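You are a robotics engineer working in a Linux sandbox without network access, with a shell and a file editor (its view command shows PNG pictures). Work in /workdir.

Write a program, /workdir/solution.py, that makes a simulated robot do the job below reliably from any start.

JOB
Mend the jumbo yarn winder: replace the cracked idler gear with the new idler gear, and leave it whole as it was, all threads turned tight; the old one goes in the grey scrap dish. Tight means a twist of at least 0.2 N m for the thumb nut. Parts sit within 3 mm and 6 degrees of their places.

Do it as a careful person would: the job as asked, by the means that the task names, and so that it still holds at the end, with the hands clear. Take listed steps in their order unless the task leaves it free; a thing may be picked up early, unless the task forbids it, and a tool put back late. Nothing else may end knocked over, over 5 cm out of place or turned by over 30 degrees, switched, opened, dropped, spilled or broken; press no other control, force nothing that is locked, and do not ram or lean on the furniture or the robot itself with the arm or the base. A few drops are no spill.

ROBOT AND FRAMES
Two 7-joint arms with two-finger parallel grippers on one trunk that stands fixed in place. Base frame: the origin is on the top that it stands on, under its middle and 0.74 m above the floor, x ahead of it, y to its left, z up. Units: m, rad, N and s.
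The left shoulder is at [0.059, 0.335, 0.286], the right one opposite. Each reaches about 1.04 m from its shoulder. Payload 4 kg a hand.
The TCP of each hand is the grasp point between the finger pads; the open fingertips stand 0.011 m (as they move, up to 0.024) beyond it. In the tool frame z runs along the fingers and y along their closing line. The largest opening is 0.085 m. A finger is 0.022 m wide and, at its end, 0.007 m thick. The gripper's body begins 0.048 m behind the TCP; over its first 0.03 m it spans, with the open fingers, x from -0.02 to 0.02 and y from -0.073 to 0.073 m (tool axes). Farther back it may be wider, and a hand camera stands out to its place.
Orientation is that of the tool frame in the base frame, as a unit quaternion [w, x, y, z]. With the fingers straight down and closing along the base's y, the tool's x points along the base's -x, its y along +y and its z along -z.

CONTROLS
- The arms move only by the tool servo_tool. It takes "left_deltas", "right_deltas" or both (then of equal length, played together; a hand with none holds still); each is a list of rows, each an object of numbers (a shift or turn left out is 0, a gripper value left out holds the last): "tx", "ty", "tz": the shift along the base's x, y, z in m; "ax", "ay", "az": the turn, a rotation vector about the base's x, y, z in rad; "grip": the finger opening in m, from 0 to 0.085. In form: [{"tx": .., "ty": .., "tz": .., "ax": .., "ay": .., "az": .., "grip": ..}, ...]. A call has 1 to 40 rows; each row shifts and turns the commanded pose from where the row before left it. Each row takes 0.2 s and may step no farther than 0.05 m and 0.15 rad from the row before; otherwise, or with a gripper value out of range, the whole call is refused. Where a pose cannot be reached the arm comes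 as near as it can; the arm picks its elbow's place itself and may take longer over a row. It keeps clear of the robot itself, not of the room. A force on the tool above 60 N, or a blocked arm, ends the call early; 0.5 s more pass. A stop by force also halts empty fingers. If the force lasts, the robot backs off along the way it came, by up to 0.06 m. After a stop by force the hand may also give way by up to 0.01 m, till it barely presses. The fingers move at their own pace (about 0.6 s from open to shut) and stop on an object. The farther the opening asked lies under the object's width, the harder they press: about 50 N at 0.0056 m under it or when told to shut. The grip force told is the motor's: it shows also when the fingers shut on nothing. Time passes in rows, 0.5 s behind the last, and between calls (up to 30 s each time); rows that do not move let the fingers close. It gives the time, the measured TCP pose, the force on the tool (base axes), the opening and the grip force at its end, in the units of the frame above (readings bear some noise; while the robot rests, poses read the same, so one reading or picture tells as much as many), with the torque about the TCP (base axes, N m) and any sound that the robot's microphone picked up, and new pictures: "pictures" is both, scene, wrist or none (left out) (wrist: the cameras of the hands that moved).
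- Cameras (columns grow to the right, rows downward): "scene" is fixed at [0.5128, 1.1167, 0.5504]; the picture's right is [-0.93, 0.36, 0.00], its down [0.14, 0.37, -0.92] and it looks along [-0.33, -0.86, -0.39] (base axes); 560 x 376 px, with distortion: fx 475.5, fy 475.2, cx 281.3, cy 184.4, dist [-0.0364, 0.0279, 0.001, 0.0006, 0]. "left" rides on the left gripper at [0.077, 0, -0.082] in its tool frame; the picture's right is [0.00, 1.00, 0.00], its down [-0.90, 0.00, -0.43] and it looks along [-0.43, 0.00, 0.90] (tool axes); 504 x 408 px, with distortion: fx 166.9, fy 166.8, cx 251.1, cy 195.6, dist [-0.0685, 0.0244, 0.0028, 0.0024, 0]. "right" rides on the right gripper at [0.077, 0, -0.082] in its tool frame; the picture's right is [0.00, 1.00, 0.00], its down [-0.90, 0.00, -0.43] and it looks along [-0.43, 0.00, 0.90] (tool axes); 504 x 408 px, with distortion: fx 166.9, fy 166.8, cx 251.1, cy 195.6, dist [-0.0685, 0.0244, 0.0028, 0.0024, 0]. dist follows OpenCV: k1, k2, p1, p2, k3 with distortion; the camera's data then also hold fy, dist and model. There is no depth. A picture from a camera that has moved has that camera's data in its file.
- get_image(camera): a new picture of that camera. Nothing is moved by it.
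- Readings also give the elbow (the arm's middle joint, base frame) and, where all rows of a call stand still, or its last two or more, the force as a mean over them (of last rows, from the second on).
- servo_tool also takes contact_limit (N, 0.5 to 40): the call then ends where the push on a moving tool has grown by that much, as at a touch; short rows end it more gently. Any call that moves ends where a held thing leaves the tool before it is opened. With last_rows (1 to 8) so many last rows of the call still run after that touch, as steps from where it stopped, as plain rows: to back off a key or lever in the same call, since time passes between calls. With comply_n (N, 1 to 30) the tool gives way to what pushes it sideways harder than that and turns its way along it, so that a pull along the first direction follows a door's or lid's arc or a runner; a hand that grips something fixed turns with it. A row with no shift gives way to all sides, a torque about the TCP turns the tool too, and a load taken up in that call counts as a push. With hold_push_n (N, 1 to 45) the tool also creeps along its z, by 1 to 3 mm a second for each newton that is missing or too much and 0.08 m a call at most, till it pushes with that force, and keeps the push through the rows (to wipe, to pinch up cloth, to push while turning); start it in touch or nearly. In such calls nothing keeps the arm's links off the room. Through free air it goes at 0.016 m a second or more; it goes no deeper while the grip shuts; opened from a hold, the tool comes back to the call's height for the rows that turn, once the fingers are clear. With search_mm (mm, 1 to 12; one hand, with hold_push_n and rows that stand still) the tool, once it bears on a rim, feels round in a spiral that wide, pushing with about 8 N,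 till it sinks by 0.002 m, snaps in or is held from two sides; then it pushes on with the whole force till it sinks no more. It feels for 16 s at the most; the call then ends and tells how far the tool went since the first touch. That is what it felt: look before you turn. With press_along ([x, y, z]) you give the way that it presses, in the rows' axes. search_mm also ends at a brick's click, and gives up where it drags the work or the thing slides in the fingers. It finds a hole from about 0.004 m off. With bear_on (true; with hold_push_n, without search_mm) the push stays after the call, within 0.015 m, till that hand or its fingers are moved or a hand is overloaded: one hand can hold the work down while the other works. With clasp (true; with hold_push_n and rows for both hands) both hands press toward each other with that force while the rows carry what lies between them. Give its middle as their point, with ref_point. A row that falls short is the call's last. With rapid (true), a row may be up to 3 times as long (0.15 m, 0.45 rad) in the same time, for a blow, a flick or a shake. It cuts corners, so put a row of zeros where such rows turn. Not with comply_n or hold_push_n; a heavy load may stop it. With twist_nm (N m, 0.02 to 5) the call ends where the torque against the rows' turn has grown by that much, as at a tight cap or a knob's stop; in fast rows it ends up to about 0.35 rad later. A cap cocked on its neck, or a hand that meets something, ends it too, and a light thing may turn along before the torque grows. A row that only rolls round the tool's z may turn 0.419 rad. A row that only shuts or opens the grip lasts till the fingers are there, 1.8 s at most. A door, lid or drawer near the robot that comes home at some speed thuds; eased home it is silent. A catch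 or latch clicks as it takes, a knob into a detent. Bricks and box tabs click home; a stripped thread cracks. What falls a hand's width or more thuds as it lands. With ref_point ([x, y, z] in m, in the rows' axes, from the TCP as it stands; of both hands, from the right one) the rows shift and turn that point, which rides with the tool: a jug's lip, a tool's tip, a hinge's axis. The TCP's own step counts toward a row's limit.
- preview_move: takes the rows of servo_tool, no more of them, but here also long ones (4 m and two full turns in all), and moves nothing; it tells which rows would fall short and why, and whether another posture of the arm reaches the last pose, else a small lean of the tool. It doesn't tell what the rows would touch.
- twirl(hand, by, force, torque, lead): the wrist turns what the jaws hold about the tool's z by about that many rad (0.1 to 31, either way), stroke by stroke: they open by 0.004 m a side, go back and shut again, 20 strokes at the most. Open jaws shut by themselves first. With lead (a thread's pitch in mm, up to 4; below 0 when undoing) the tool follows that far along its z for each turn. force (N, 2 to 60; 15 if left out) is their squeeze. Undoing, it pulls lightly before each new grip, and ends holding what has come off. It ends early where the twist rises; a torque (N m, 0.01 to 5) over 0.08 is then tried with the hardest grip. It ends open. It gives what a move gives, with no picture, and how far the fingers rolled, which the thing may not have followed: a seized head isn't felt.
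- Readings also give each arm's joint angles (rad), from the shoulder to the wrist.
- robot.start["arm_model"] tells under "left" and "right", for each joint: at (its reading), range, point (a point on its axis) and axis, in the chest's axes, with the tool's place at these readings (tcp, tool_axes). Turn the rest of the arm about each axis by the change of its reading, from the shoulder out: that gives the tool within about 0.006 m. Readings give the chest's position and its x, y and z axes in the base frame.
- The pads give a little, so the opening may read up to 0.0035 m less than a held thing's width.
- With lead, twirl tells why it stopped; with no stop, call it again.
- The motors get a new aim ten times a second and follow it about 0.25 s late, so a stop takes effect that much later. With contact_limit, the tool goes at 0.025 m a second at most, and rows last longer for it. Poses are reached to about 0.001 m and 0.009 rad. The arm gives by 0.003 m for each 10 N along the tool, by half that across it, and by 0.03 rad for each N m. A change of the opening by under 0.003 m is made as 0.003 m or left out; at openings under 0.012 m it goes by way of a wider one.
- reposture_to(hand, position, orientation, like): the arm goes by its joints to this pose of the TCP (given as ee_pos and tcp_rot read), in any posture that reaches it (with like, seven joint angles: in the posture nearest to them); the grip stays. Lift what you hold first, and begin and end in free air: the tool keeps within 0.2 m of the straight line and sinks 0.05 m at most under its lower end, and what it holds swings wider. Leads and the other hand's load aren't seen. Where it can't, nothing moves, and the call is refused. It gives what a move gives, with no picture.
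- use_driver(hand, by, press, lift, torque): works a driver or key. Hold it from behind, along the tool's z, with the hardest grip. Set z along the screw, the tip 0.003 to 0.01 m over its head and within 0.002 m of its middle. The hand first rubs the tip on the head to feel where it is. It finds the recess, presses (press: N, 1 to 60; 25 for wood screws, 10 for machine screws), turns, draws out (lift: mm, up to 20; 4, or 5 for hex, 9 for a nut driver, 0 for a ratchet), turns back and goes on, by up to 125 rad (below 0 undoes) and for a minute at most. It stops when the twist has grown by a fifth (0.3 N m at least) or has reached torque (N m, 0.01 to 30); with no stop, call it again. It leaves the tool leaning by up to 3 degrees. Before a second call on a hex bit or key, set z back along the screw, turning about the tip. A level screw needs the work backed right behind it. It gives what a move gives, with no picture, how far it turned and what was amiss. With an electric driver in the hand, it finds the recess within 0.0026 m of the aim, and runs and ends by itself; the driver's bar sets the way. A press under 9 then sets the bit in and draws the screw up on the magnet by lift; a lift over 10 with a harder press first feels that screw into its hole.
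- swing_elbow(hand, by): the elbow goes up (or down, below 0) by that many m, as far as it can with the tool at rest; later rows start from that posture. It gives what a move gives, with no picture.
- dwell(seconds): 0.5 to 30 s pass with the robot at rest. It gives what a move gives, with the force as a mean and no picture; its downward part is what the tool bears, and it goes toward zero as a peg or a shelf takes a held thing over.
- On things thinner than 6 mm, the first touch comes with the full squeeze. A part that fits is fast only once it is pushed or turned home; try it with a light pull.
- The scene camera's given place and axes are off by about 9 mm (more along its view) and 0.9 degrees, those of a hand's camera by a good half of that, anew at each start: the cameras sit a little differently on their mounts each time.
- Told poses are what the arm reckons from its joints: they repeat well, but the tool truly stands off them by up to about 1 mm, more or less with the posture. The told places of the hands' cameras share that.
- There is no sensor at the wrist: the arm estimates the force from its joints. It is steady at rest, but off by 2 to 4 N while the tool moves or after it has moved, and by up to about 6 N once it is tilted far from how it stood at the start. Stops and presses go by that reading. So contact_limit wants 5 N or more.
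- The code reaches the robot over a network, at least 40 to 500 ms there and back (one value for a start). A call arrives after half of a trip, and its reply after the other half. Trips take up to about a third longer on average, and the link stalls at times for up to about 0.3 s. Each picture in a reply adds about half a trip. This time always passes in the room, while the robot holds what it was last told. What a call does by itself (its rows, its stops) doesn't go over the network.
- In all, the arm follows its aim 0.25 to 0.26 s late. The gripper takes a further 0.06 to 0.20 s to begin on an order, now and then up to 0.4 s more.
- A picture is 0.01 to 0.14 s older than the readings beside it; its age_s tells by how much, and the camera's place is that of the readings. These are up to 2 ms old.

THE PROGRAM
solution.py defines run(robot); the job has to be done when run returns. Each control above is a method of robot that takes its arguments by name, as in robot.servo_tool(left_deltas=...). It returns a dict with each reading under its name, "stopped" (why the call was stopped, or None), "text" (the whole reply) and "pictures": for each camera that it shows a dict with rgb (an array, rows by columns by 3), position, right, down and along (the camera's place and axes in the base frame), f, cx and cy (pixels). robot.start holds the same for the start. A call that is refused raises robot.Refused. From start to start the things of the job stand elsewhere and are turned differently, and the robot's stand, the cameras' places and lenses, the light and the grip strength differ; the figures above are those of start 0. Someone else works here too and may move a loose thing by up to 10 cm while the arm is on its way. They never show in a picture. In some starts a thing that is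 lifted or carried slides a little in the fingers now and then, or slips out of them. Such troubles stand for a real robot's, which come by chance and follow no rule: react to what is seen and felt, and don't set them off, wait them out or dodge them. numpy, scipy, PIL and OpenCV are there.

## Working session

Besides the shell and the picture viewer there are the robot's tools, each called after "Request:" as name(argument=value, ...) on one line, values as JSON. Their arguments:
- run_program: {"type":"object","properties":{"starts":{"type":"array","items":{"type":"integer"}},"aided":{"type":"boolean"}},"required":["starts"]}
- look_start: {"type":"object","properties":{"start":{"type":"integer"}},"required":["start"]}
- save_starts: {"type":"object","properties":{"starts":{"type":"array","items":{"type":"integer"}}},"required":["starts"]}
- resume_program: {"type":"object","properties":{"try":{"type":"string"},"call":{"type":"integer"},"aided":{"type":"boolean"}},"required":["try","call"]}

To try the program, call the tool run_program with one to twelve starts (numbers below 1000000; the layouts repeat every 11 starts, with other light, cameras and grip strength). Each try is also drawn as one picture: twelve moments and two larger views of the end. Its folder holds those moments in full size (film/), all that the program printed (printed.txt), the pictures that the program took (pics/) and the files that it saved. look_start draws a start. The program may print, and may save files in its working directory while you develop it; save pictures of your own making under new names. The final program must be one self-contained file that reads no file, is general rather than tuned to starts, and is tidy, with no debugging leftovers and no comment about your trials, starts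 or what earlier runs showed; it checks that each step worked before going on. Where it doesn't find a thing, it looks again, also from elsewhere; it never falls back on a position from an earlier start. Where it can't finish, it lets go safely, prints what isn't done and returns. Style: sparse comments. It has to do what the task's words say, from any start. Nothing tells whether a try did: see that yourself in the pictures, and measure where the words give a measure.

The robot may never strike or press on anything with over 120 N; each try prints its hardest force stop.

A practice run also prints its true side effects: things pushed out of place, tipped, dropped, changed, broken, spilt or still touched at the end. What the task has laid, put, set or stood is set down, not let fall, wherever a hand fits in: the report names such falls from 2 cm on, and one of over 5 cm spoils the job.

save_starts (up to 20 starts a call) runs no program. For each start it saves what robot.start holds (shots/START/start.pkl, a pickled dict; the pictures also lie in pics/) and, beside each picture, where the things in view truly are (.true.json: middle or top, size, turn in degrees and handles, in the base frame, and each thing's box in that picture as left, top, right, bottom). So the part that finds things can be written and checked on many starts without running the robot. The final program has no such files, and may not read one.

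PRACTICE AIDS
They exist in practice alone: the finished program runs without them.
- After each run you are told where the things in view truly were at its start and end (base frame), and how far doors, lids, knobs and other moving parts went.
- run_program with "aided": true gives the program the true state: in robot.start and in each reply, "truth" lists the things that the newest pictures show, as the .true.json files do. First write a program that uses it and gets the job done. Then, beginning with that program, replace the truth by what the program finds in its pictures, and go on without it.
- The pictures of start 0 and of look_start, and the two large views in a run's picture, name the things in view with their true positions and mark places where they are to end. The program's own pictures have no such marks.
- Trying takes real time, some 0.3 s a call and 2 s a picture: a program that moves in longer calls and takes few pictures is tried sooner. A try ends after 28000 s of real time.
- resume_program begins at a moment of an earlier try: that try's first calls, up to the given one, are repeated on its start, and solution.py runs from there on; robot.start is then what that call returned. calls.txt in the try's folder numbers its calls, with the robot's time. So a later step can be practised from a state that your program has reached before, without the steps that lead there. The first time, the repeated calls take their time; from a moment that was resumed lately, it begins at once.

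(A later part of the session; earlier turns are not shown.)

View /tmp/d.png

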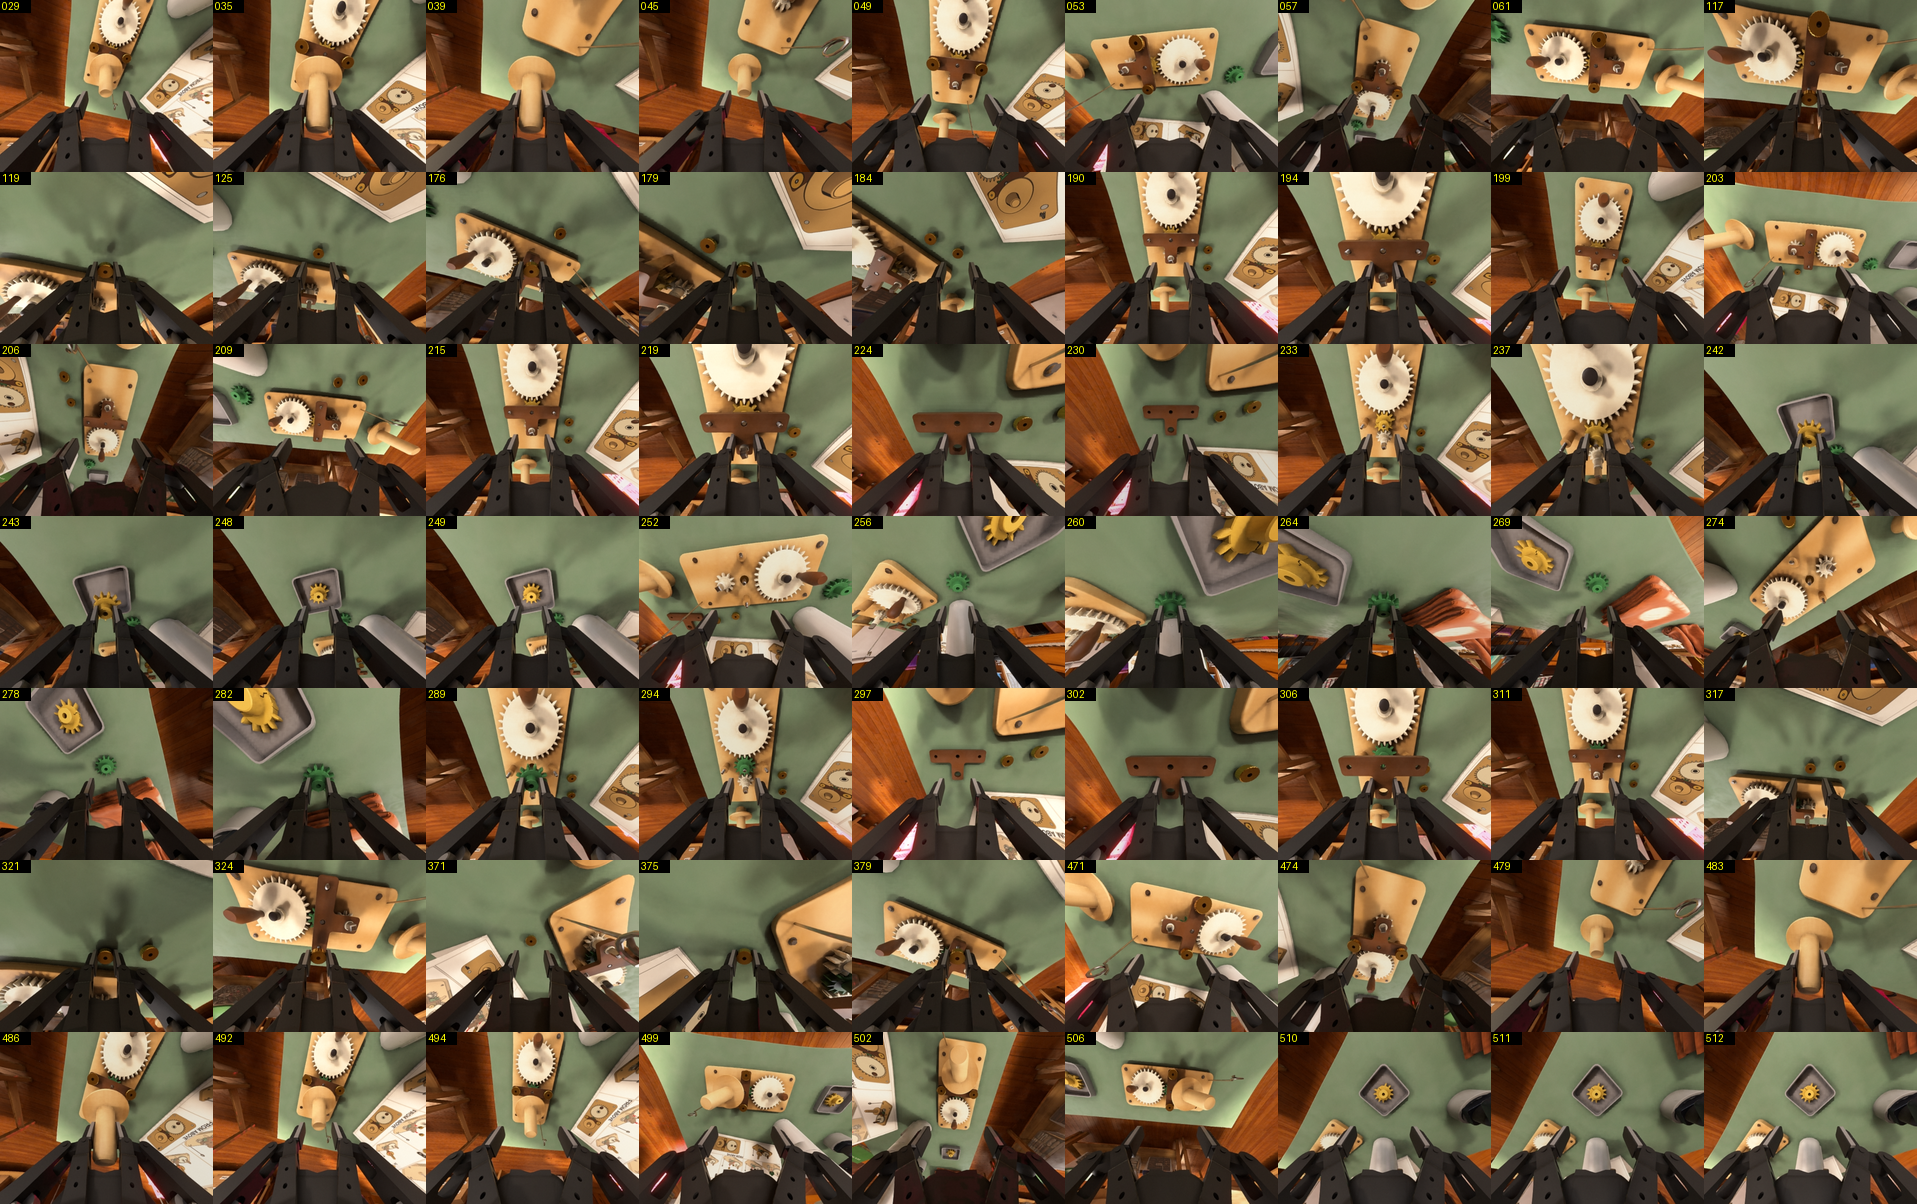

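View /tmp/e.png

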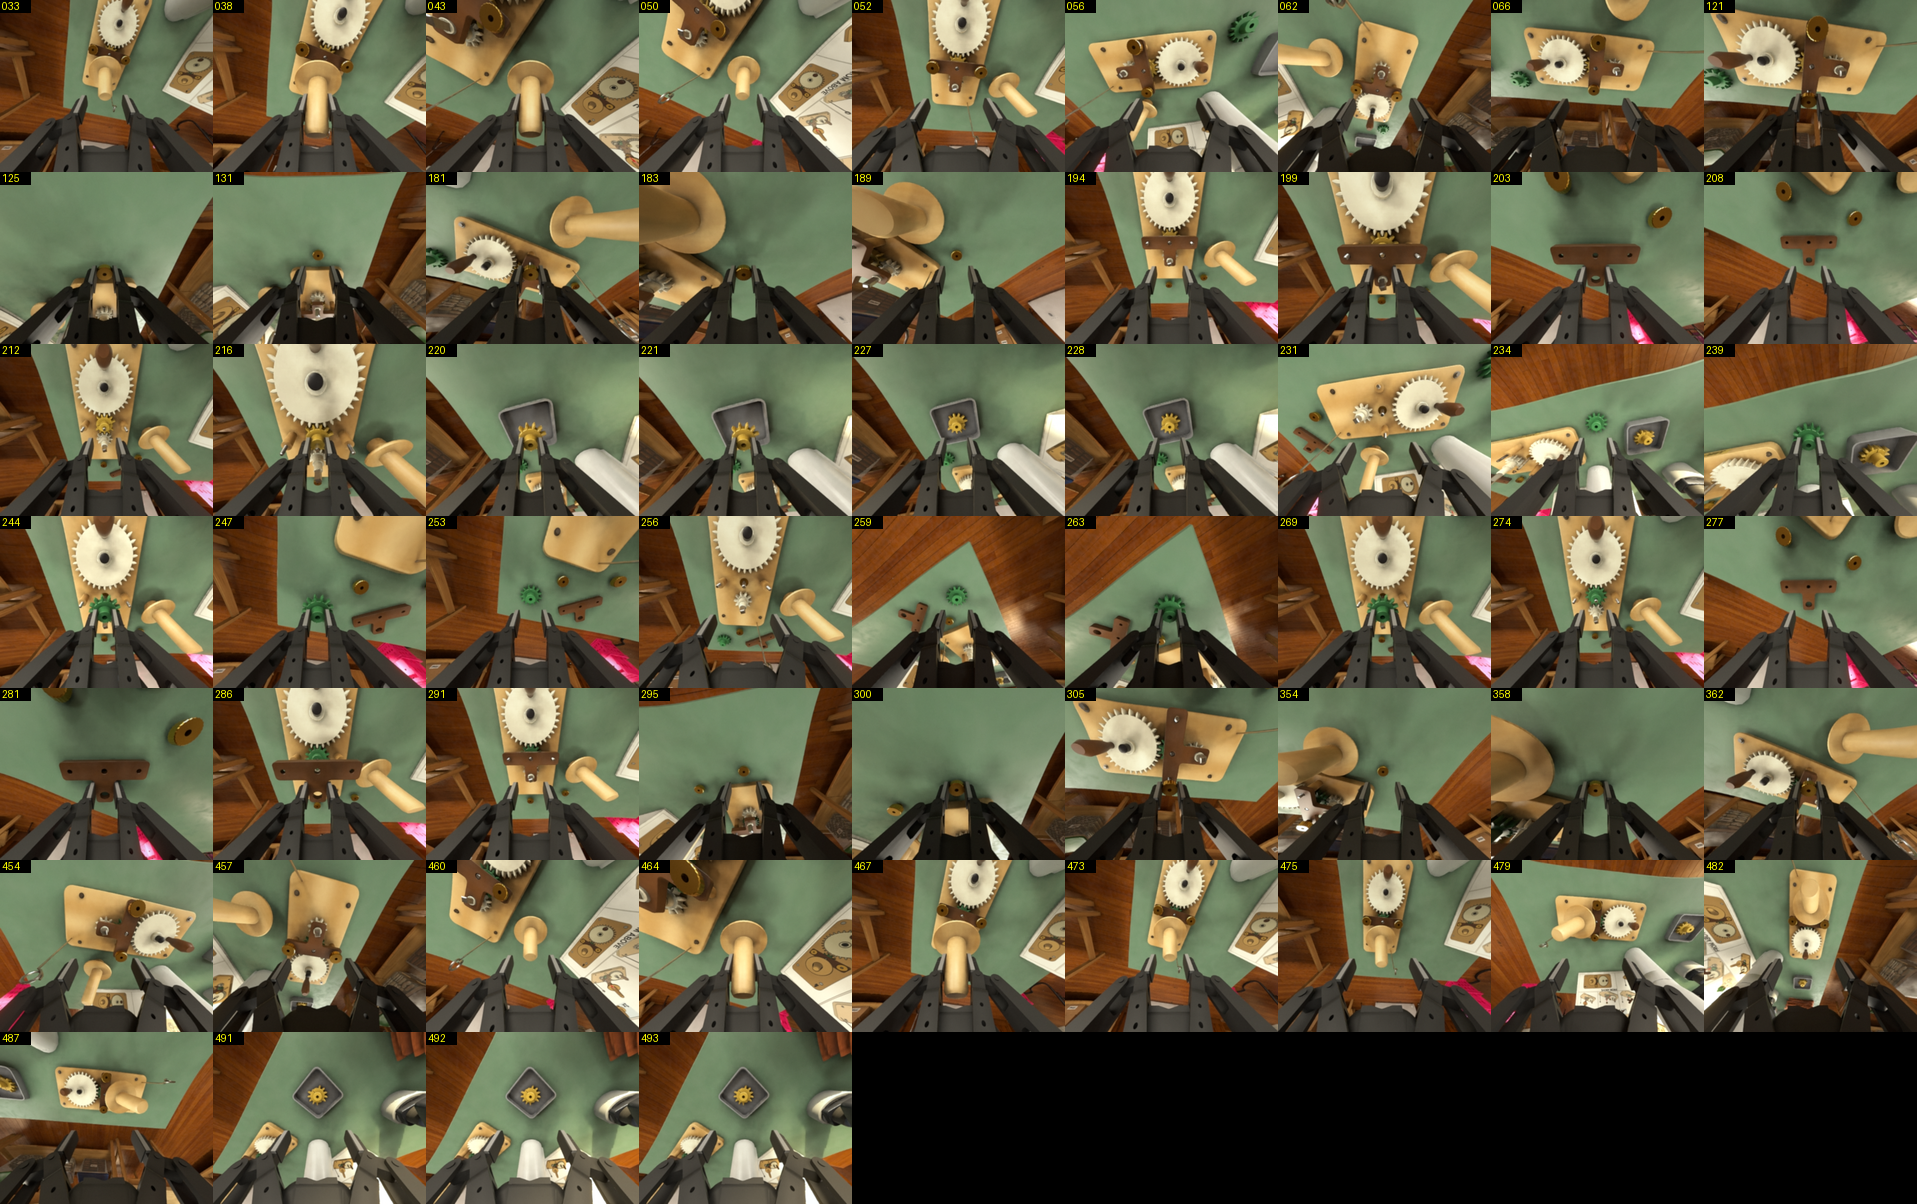

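View /tmp/f.png

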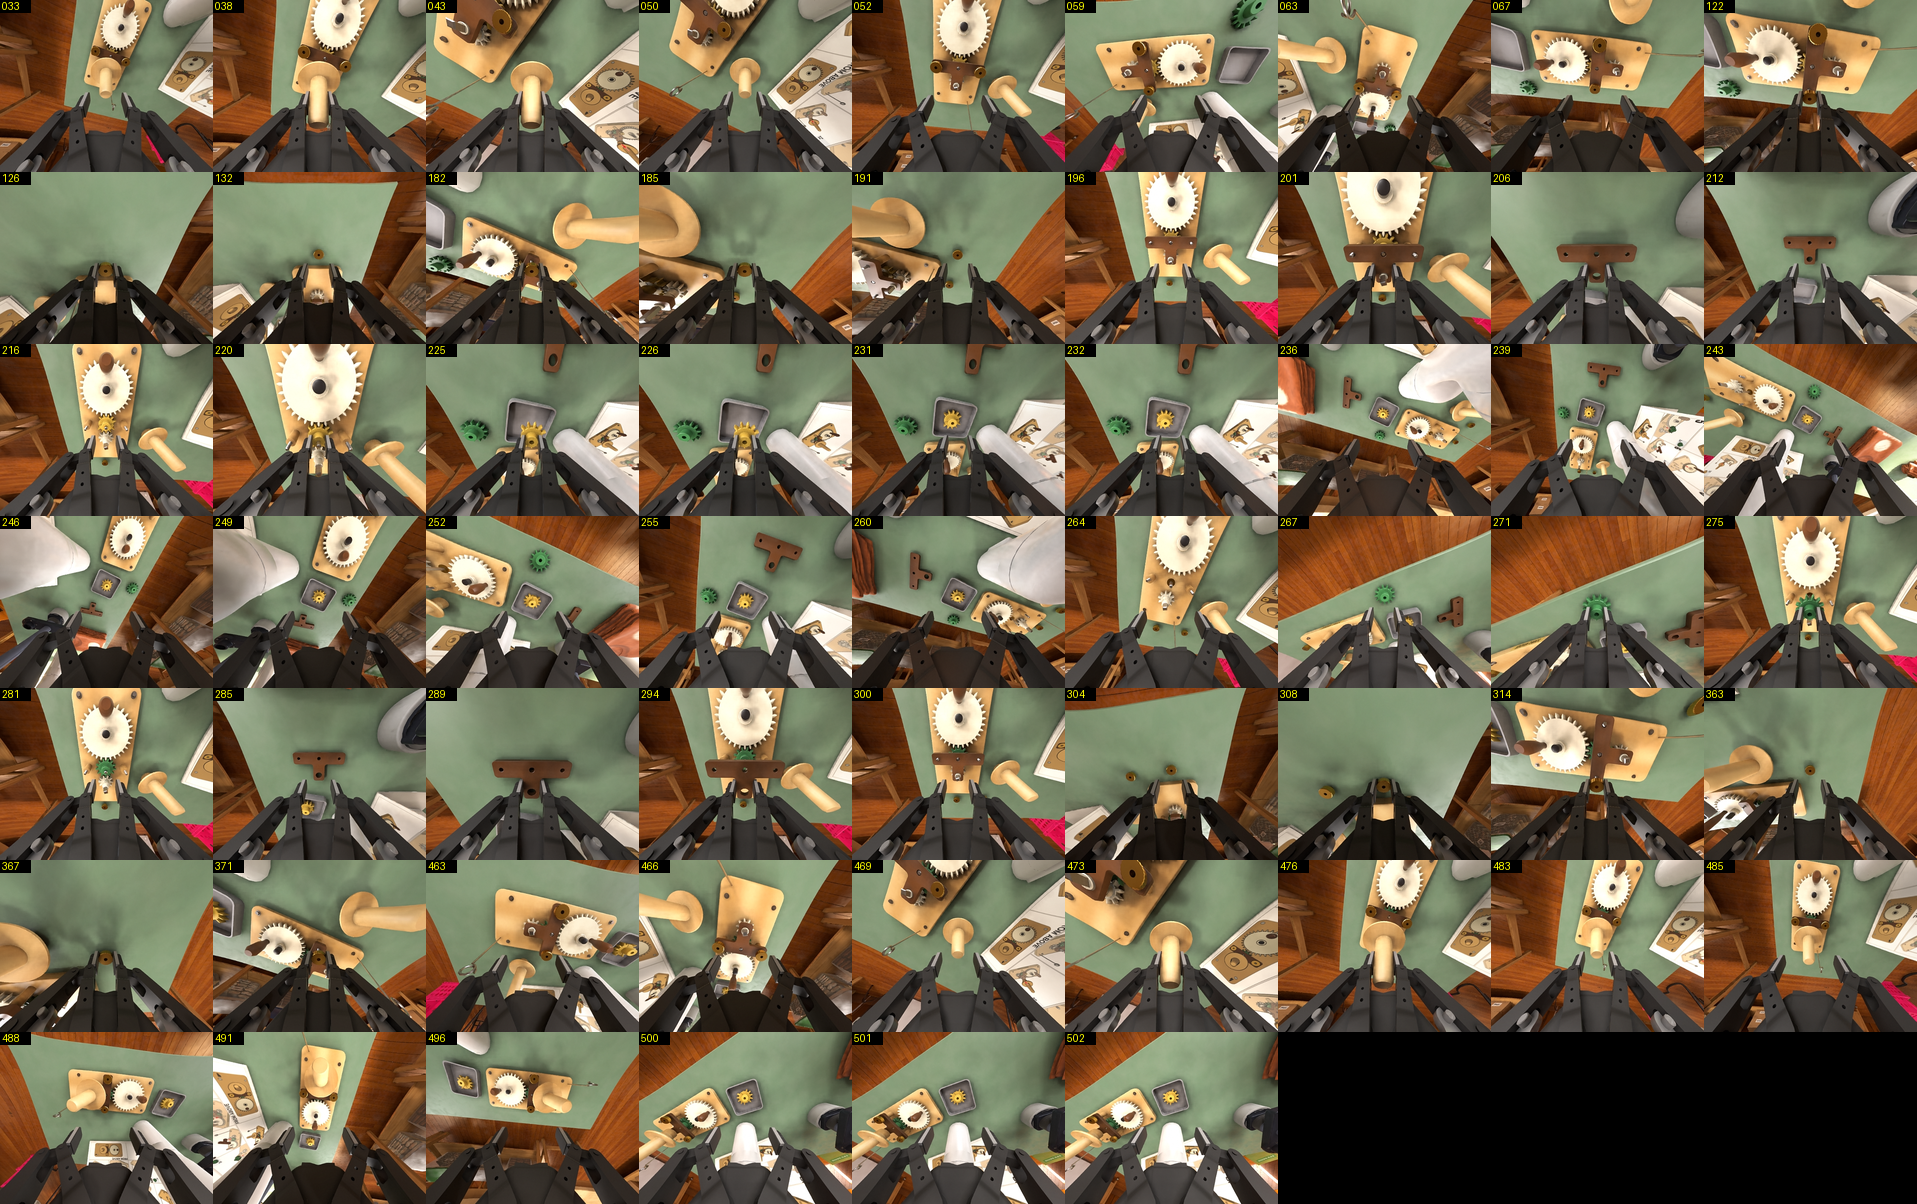

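View /tmp/h.png

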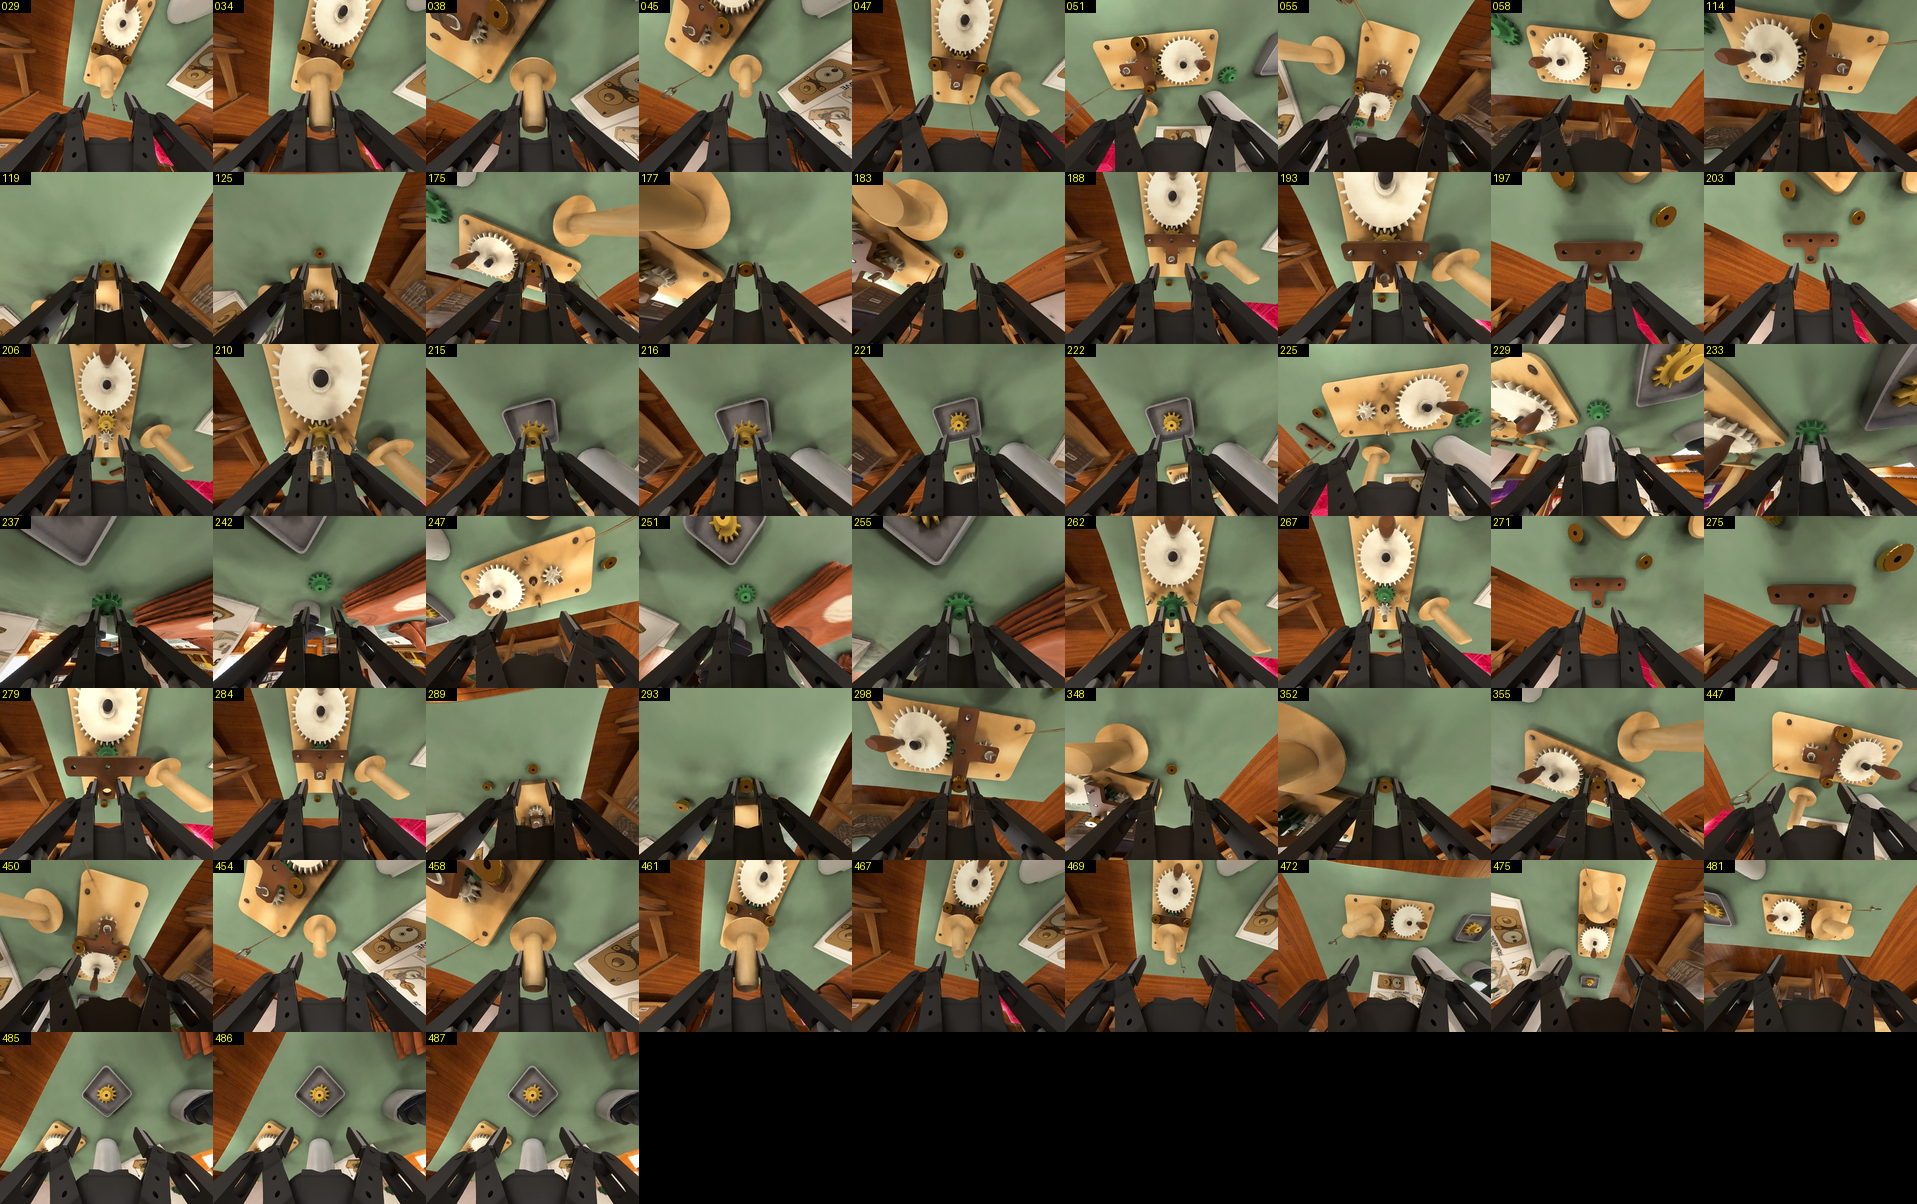

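View /tmp/g.png

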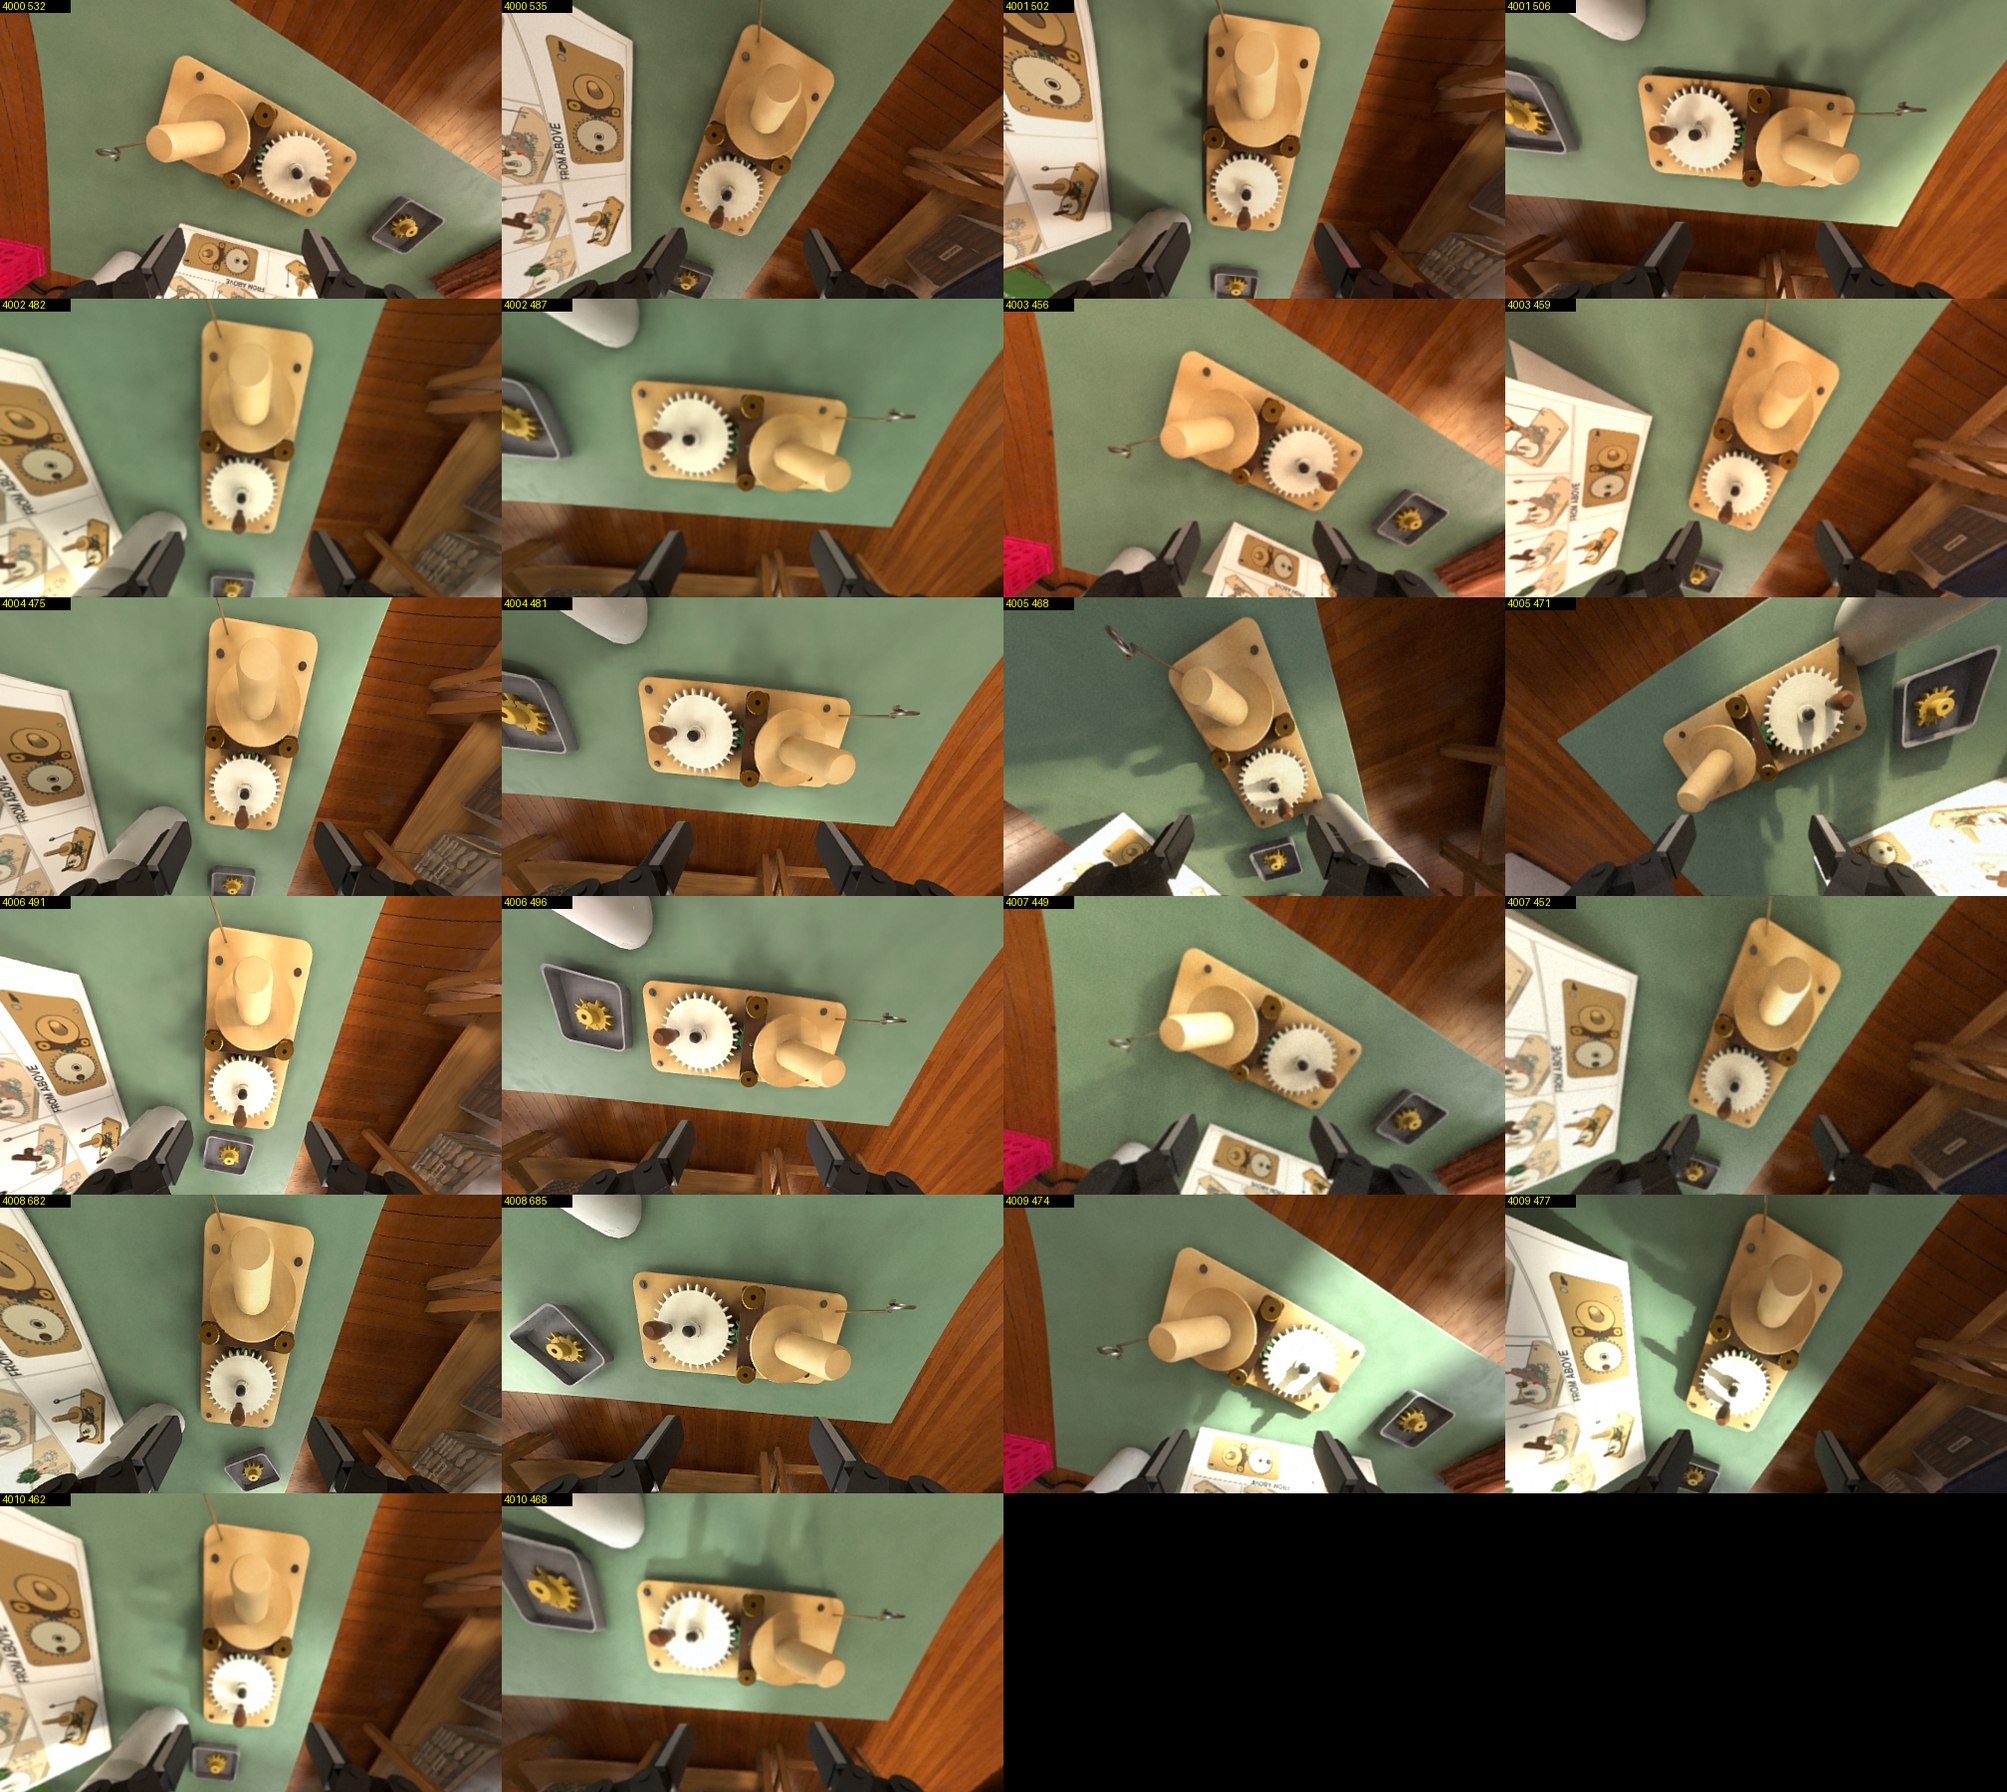

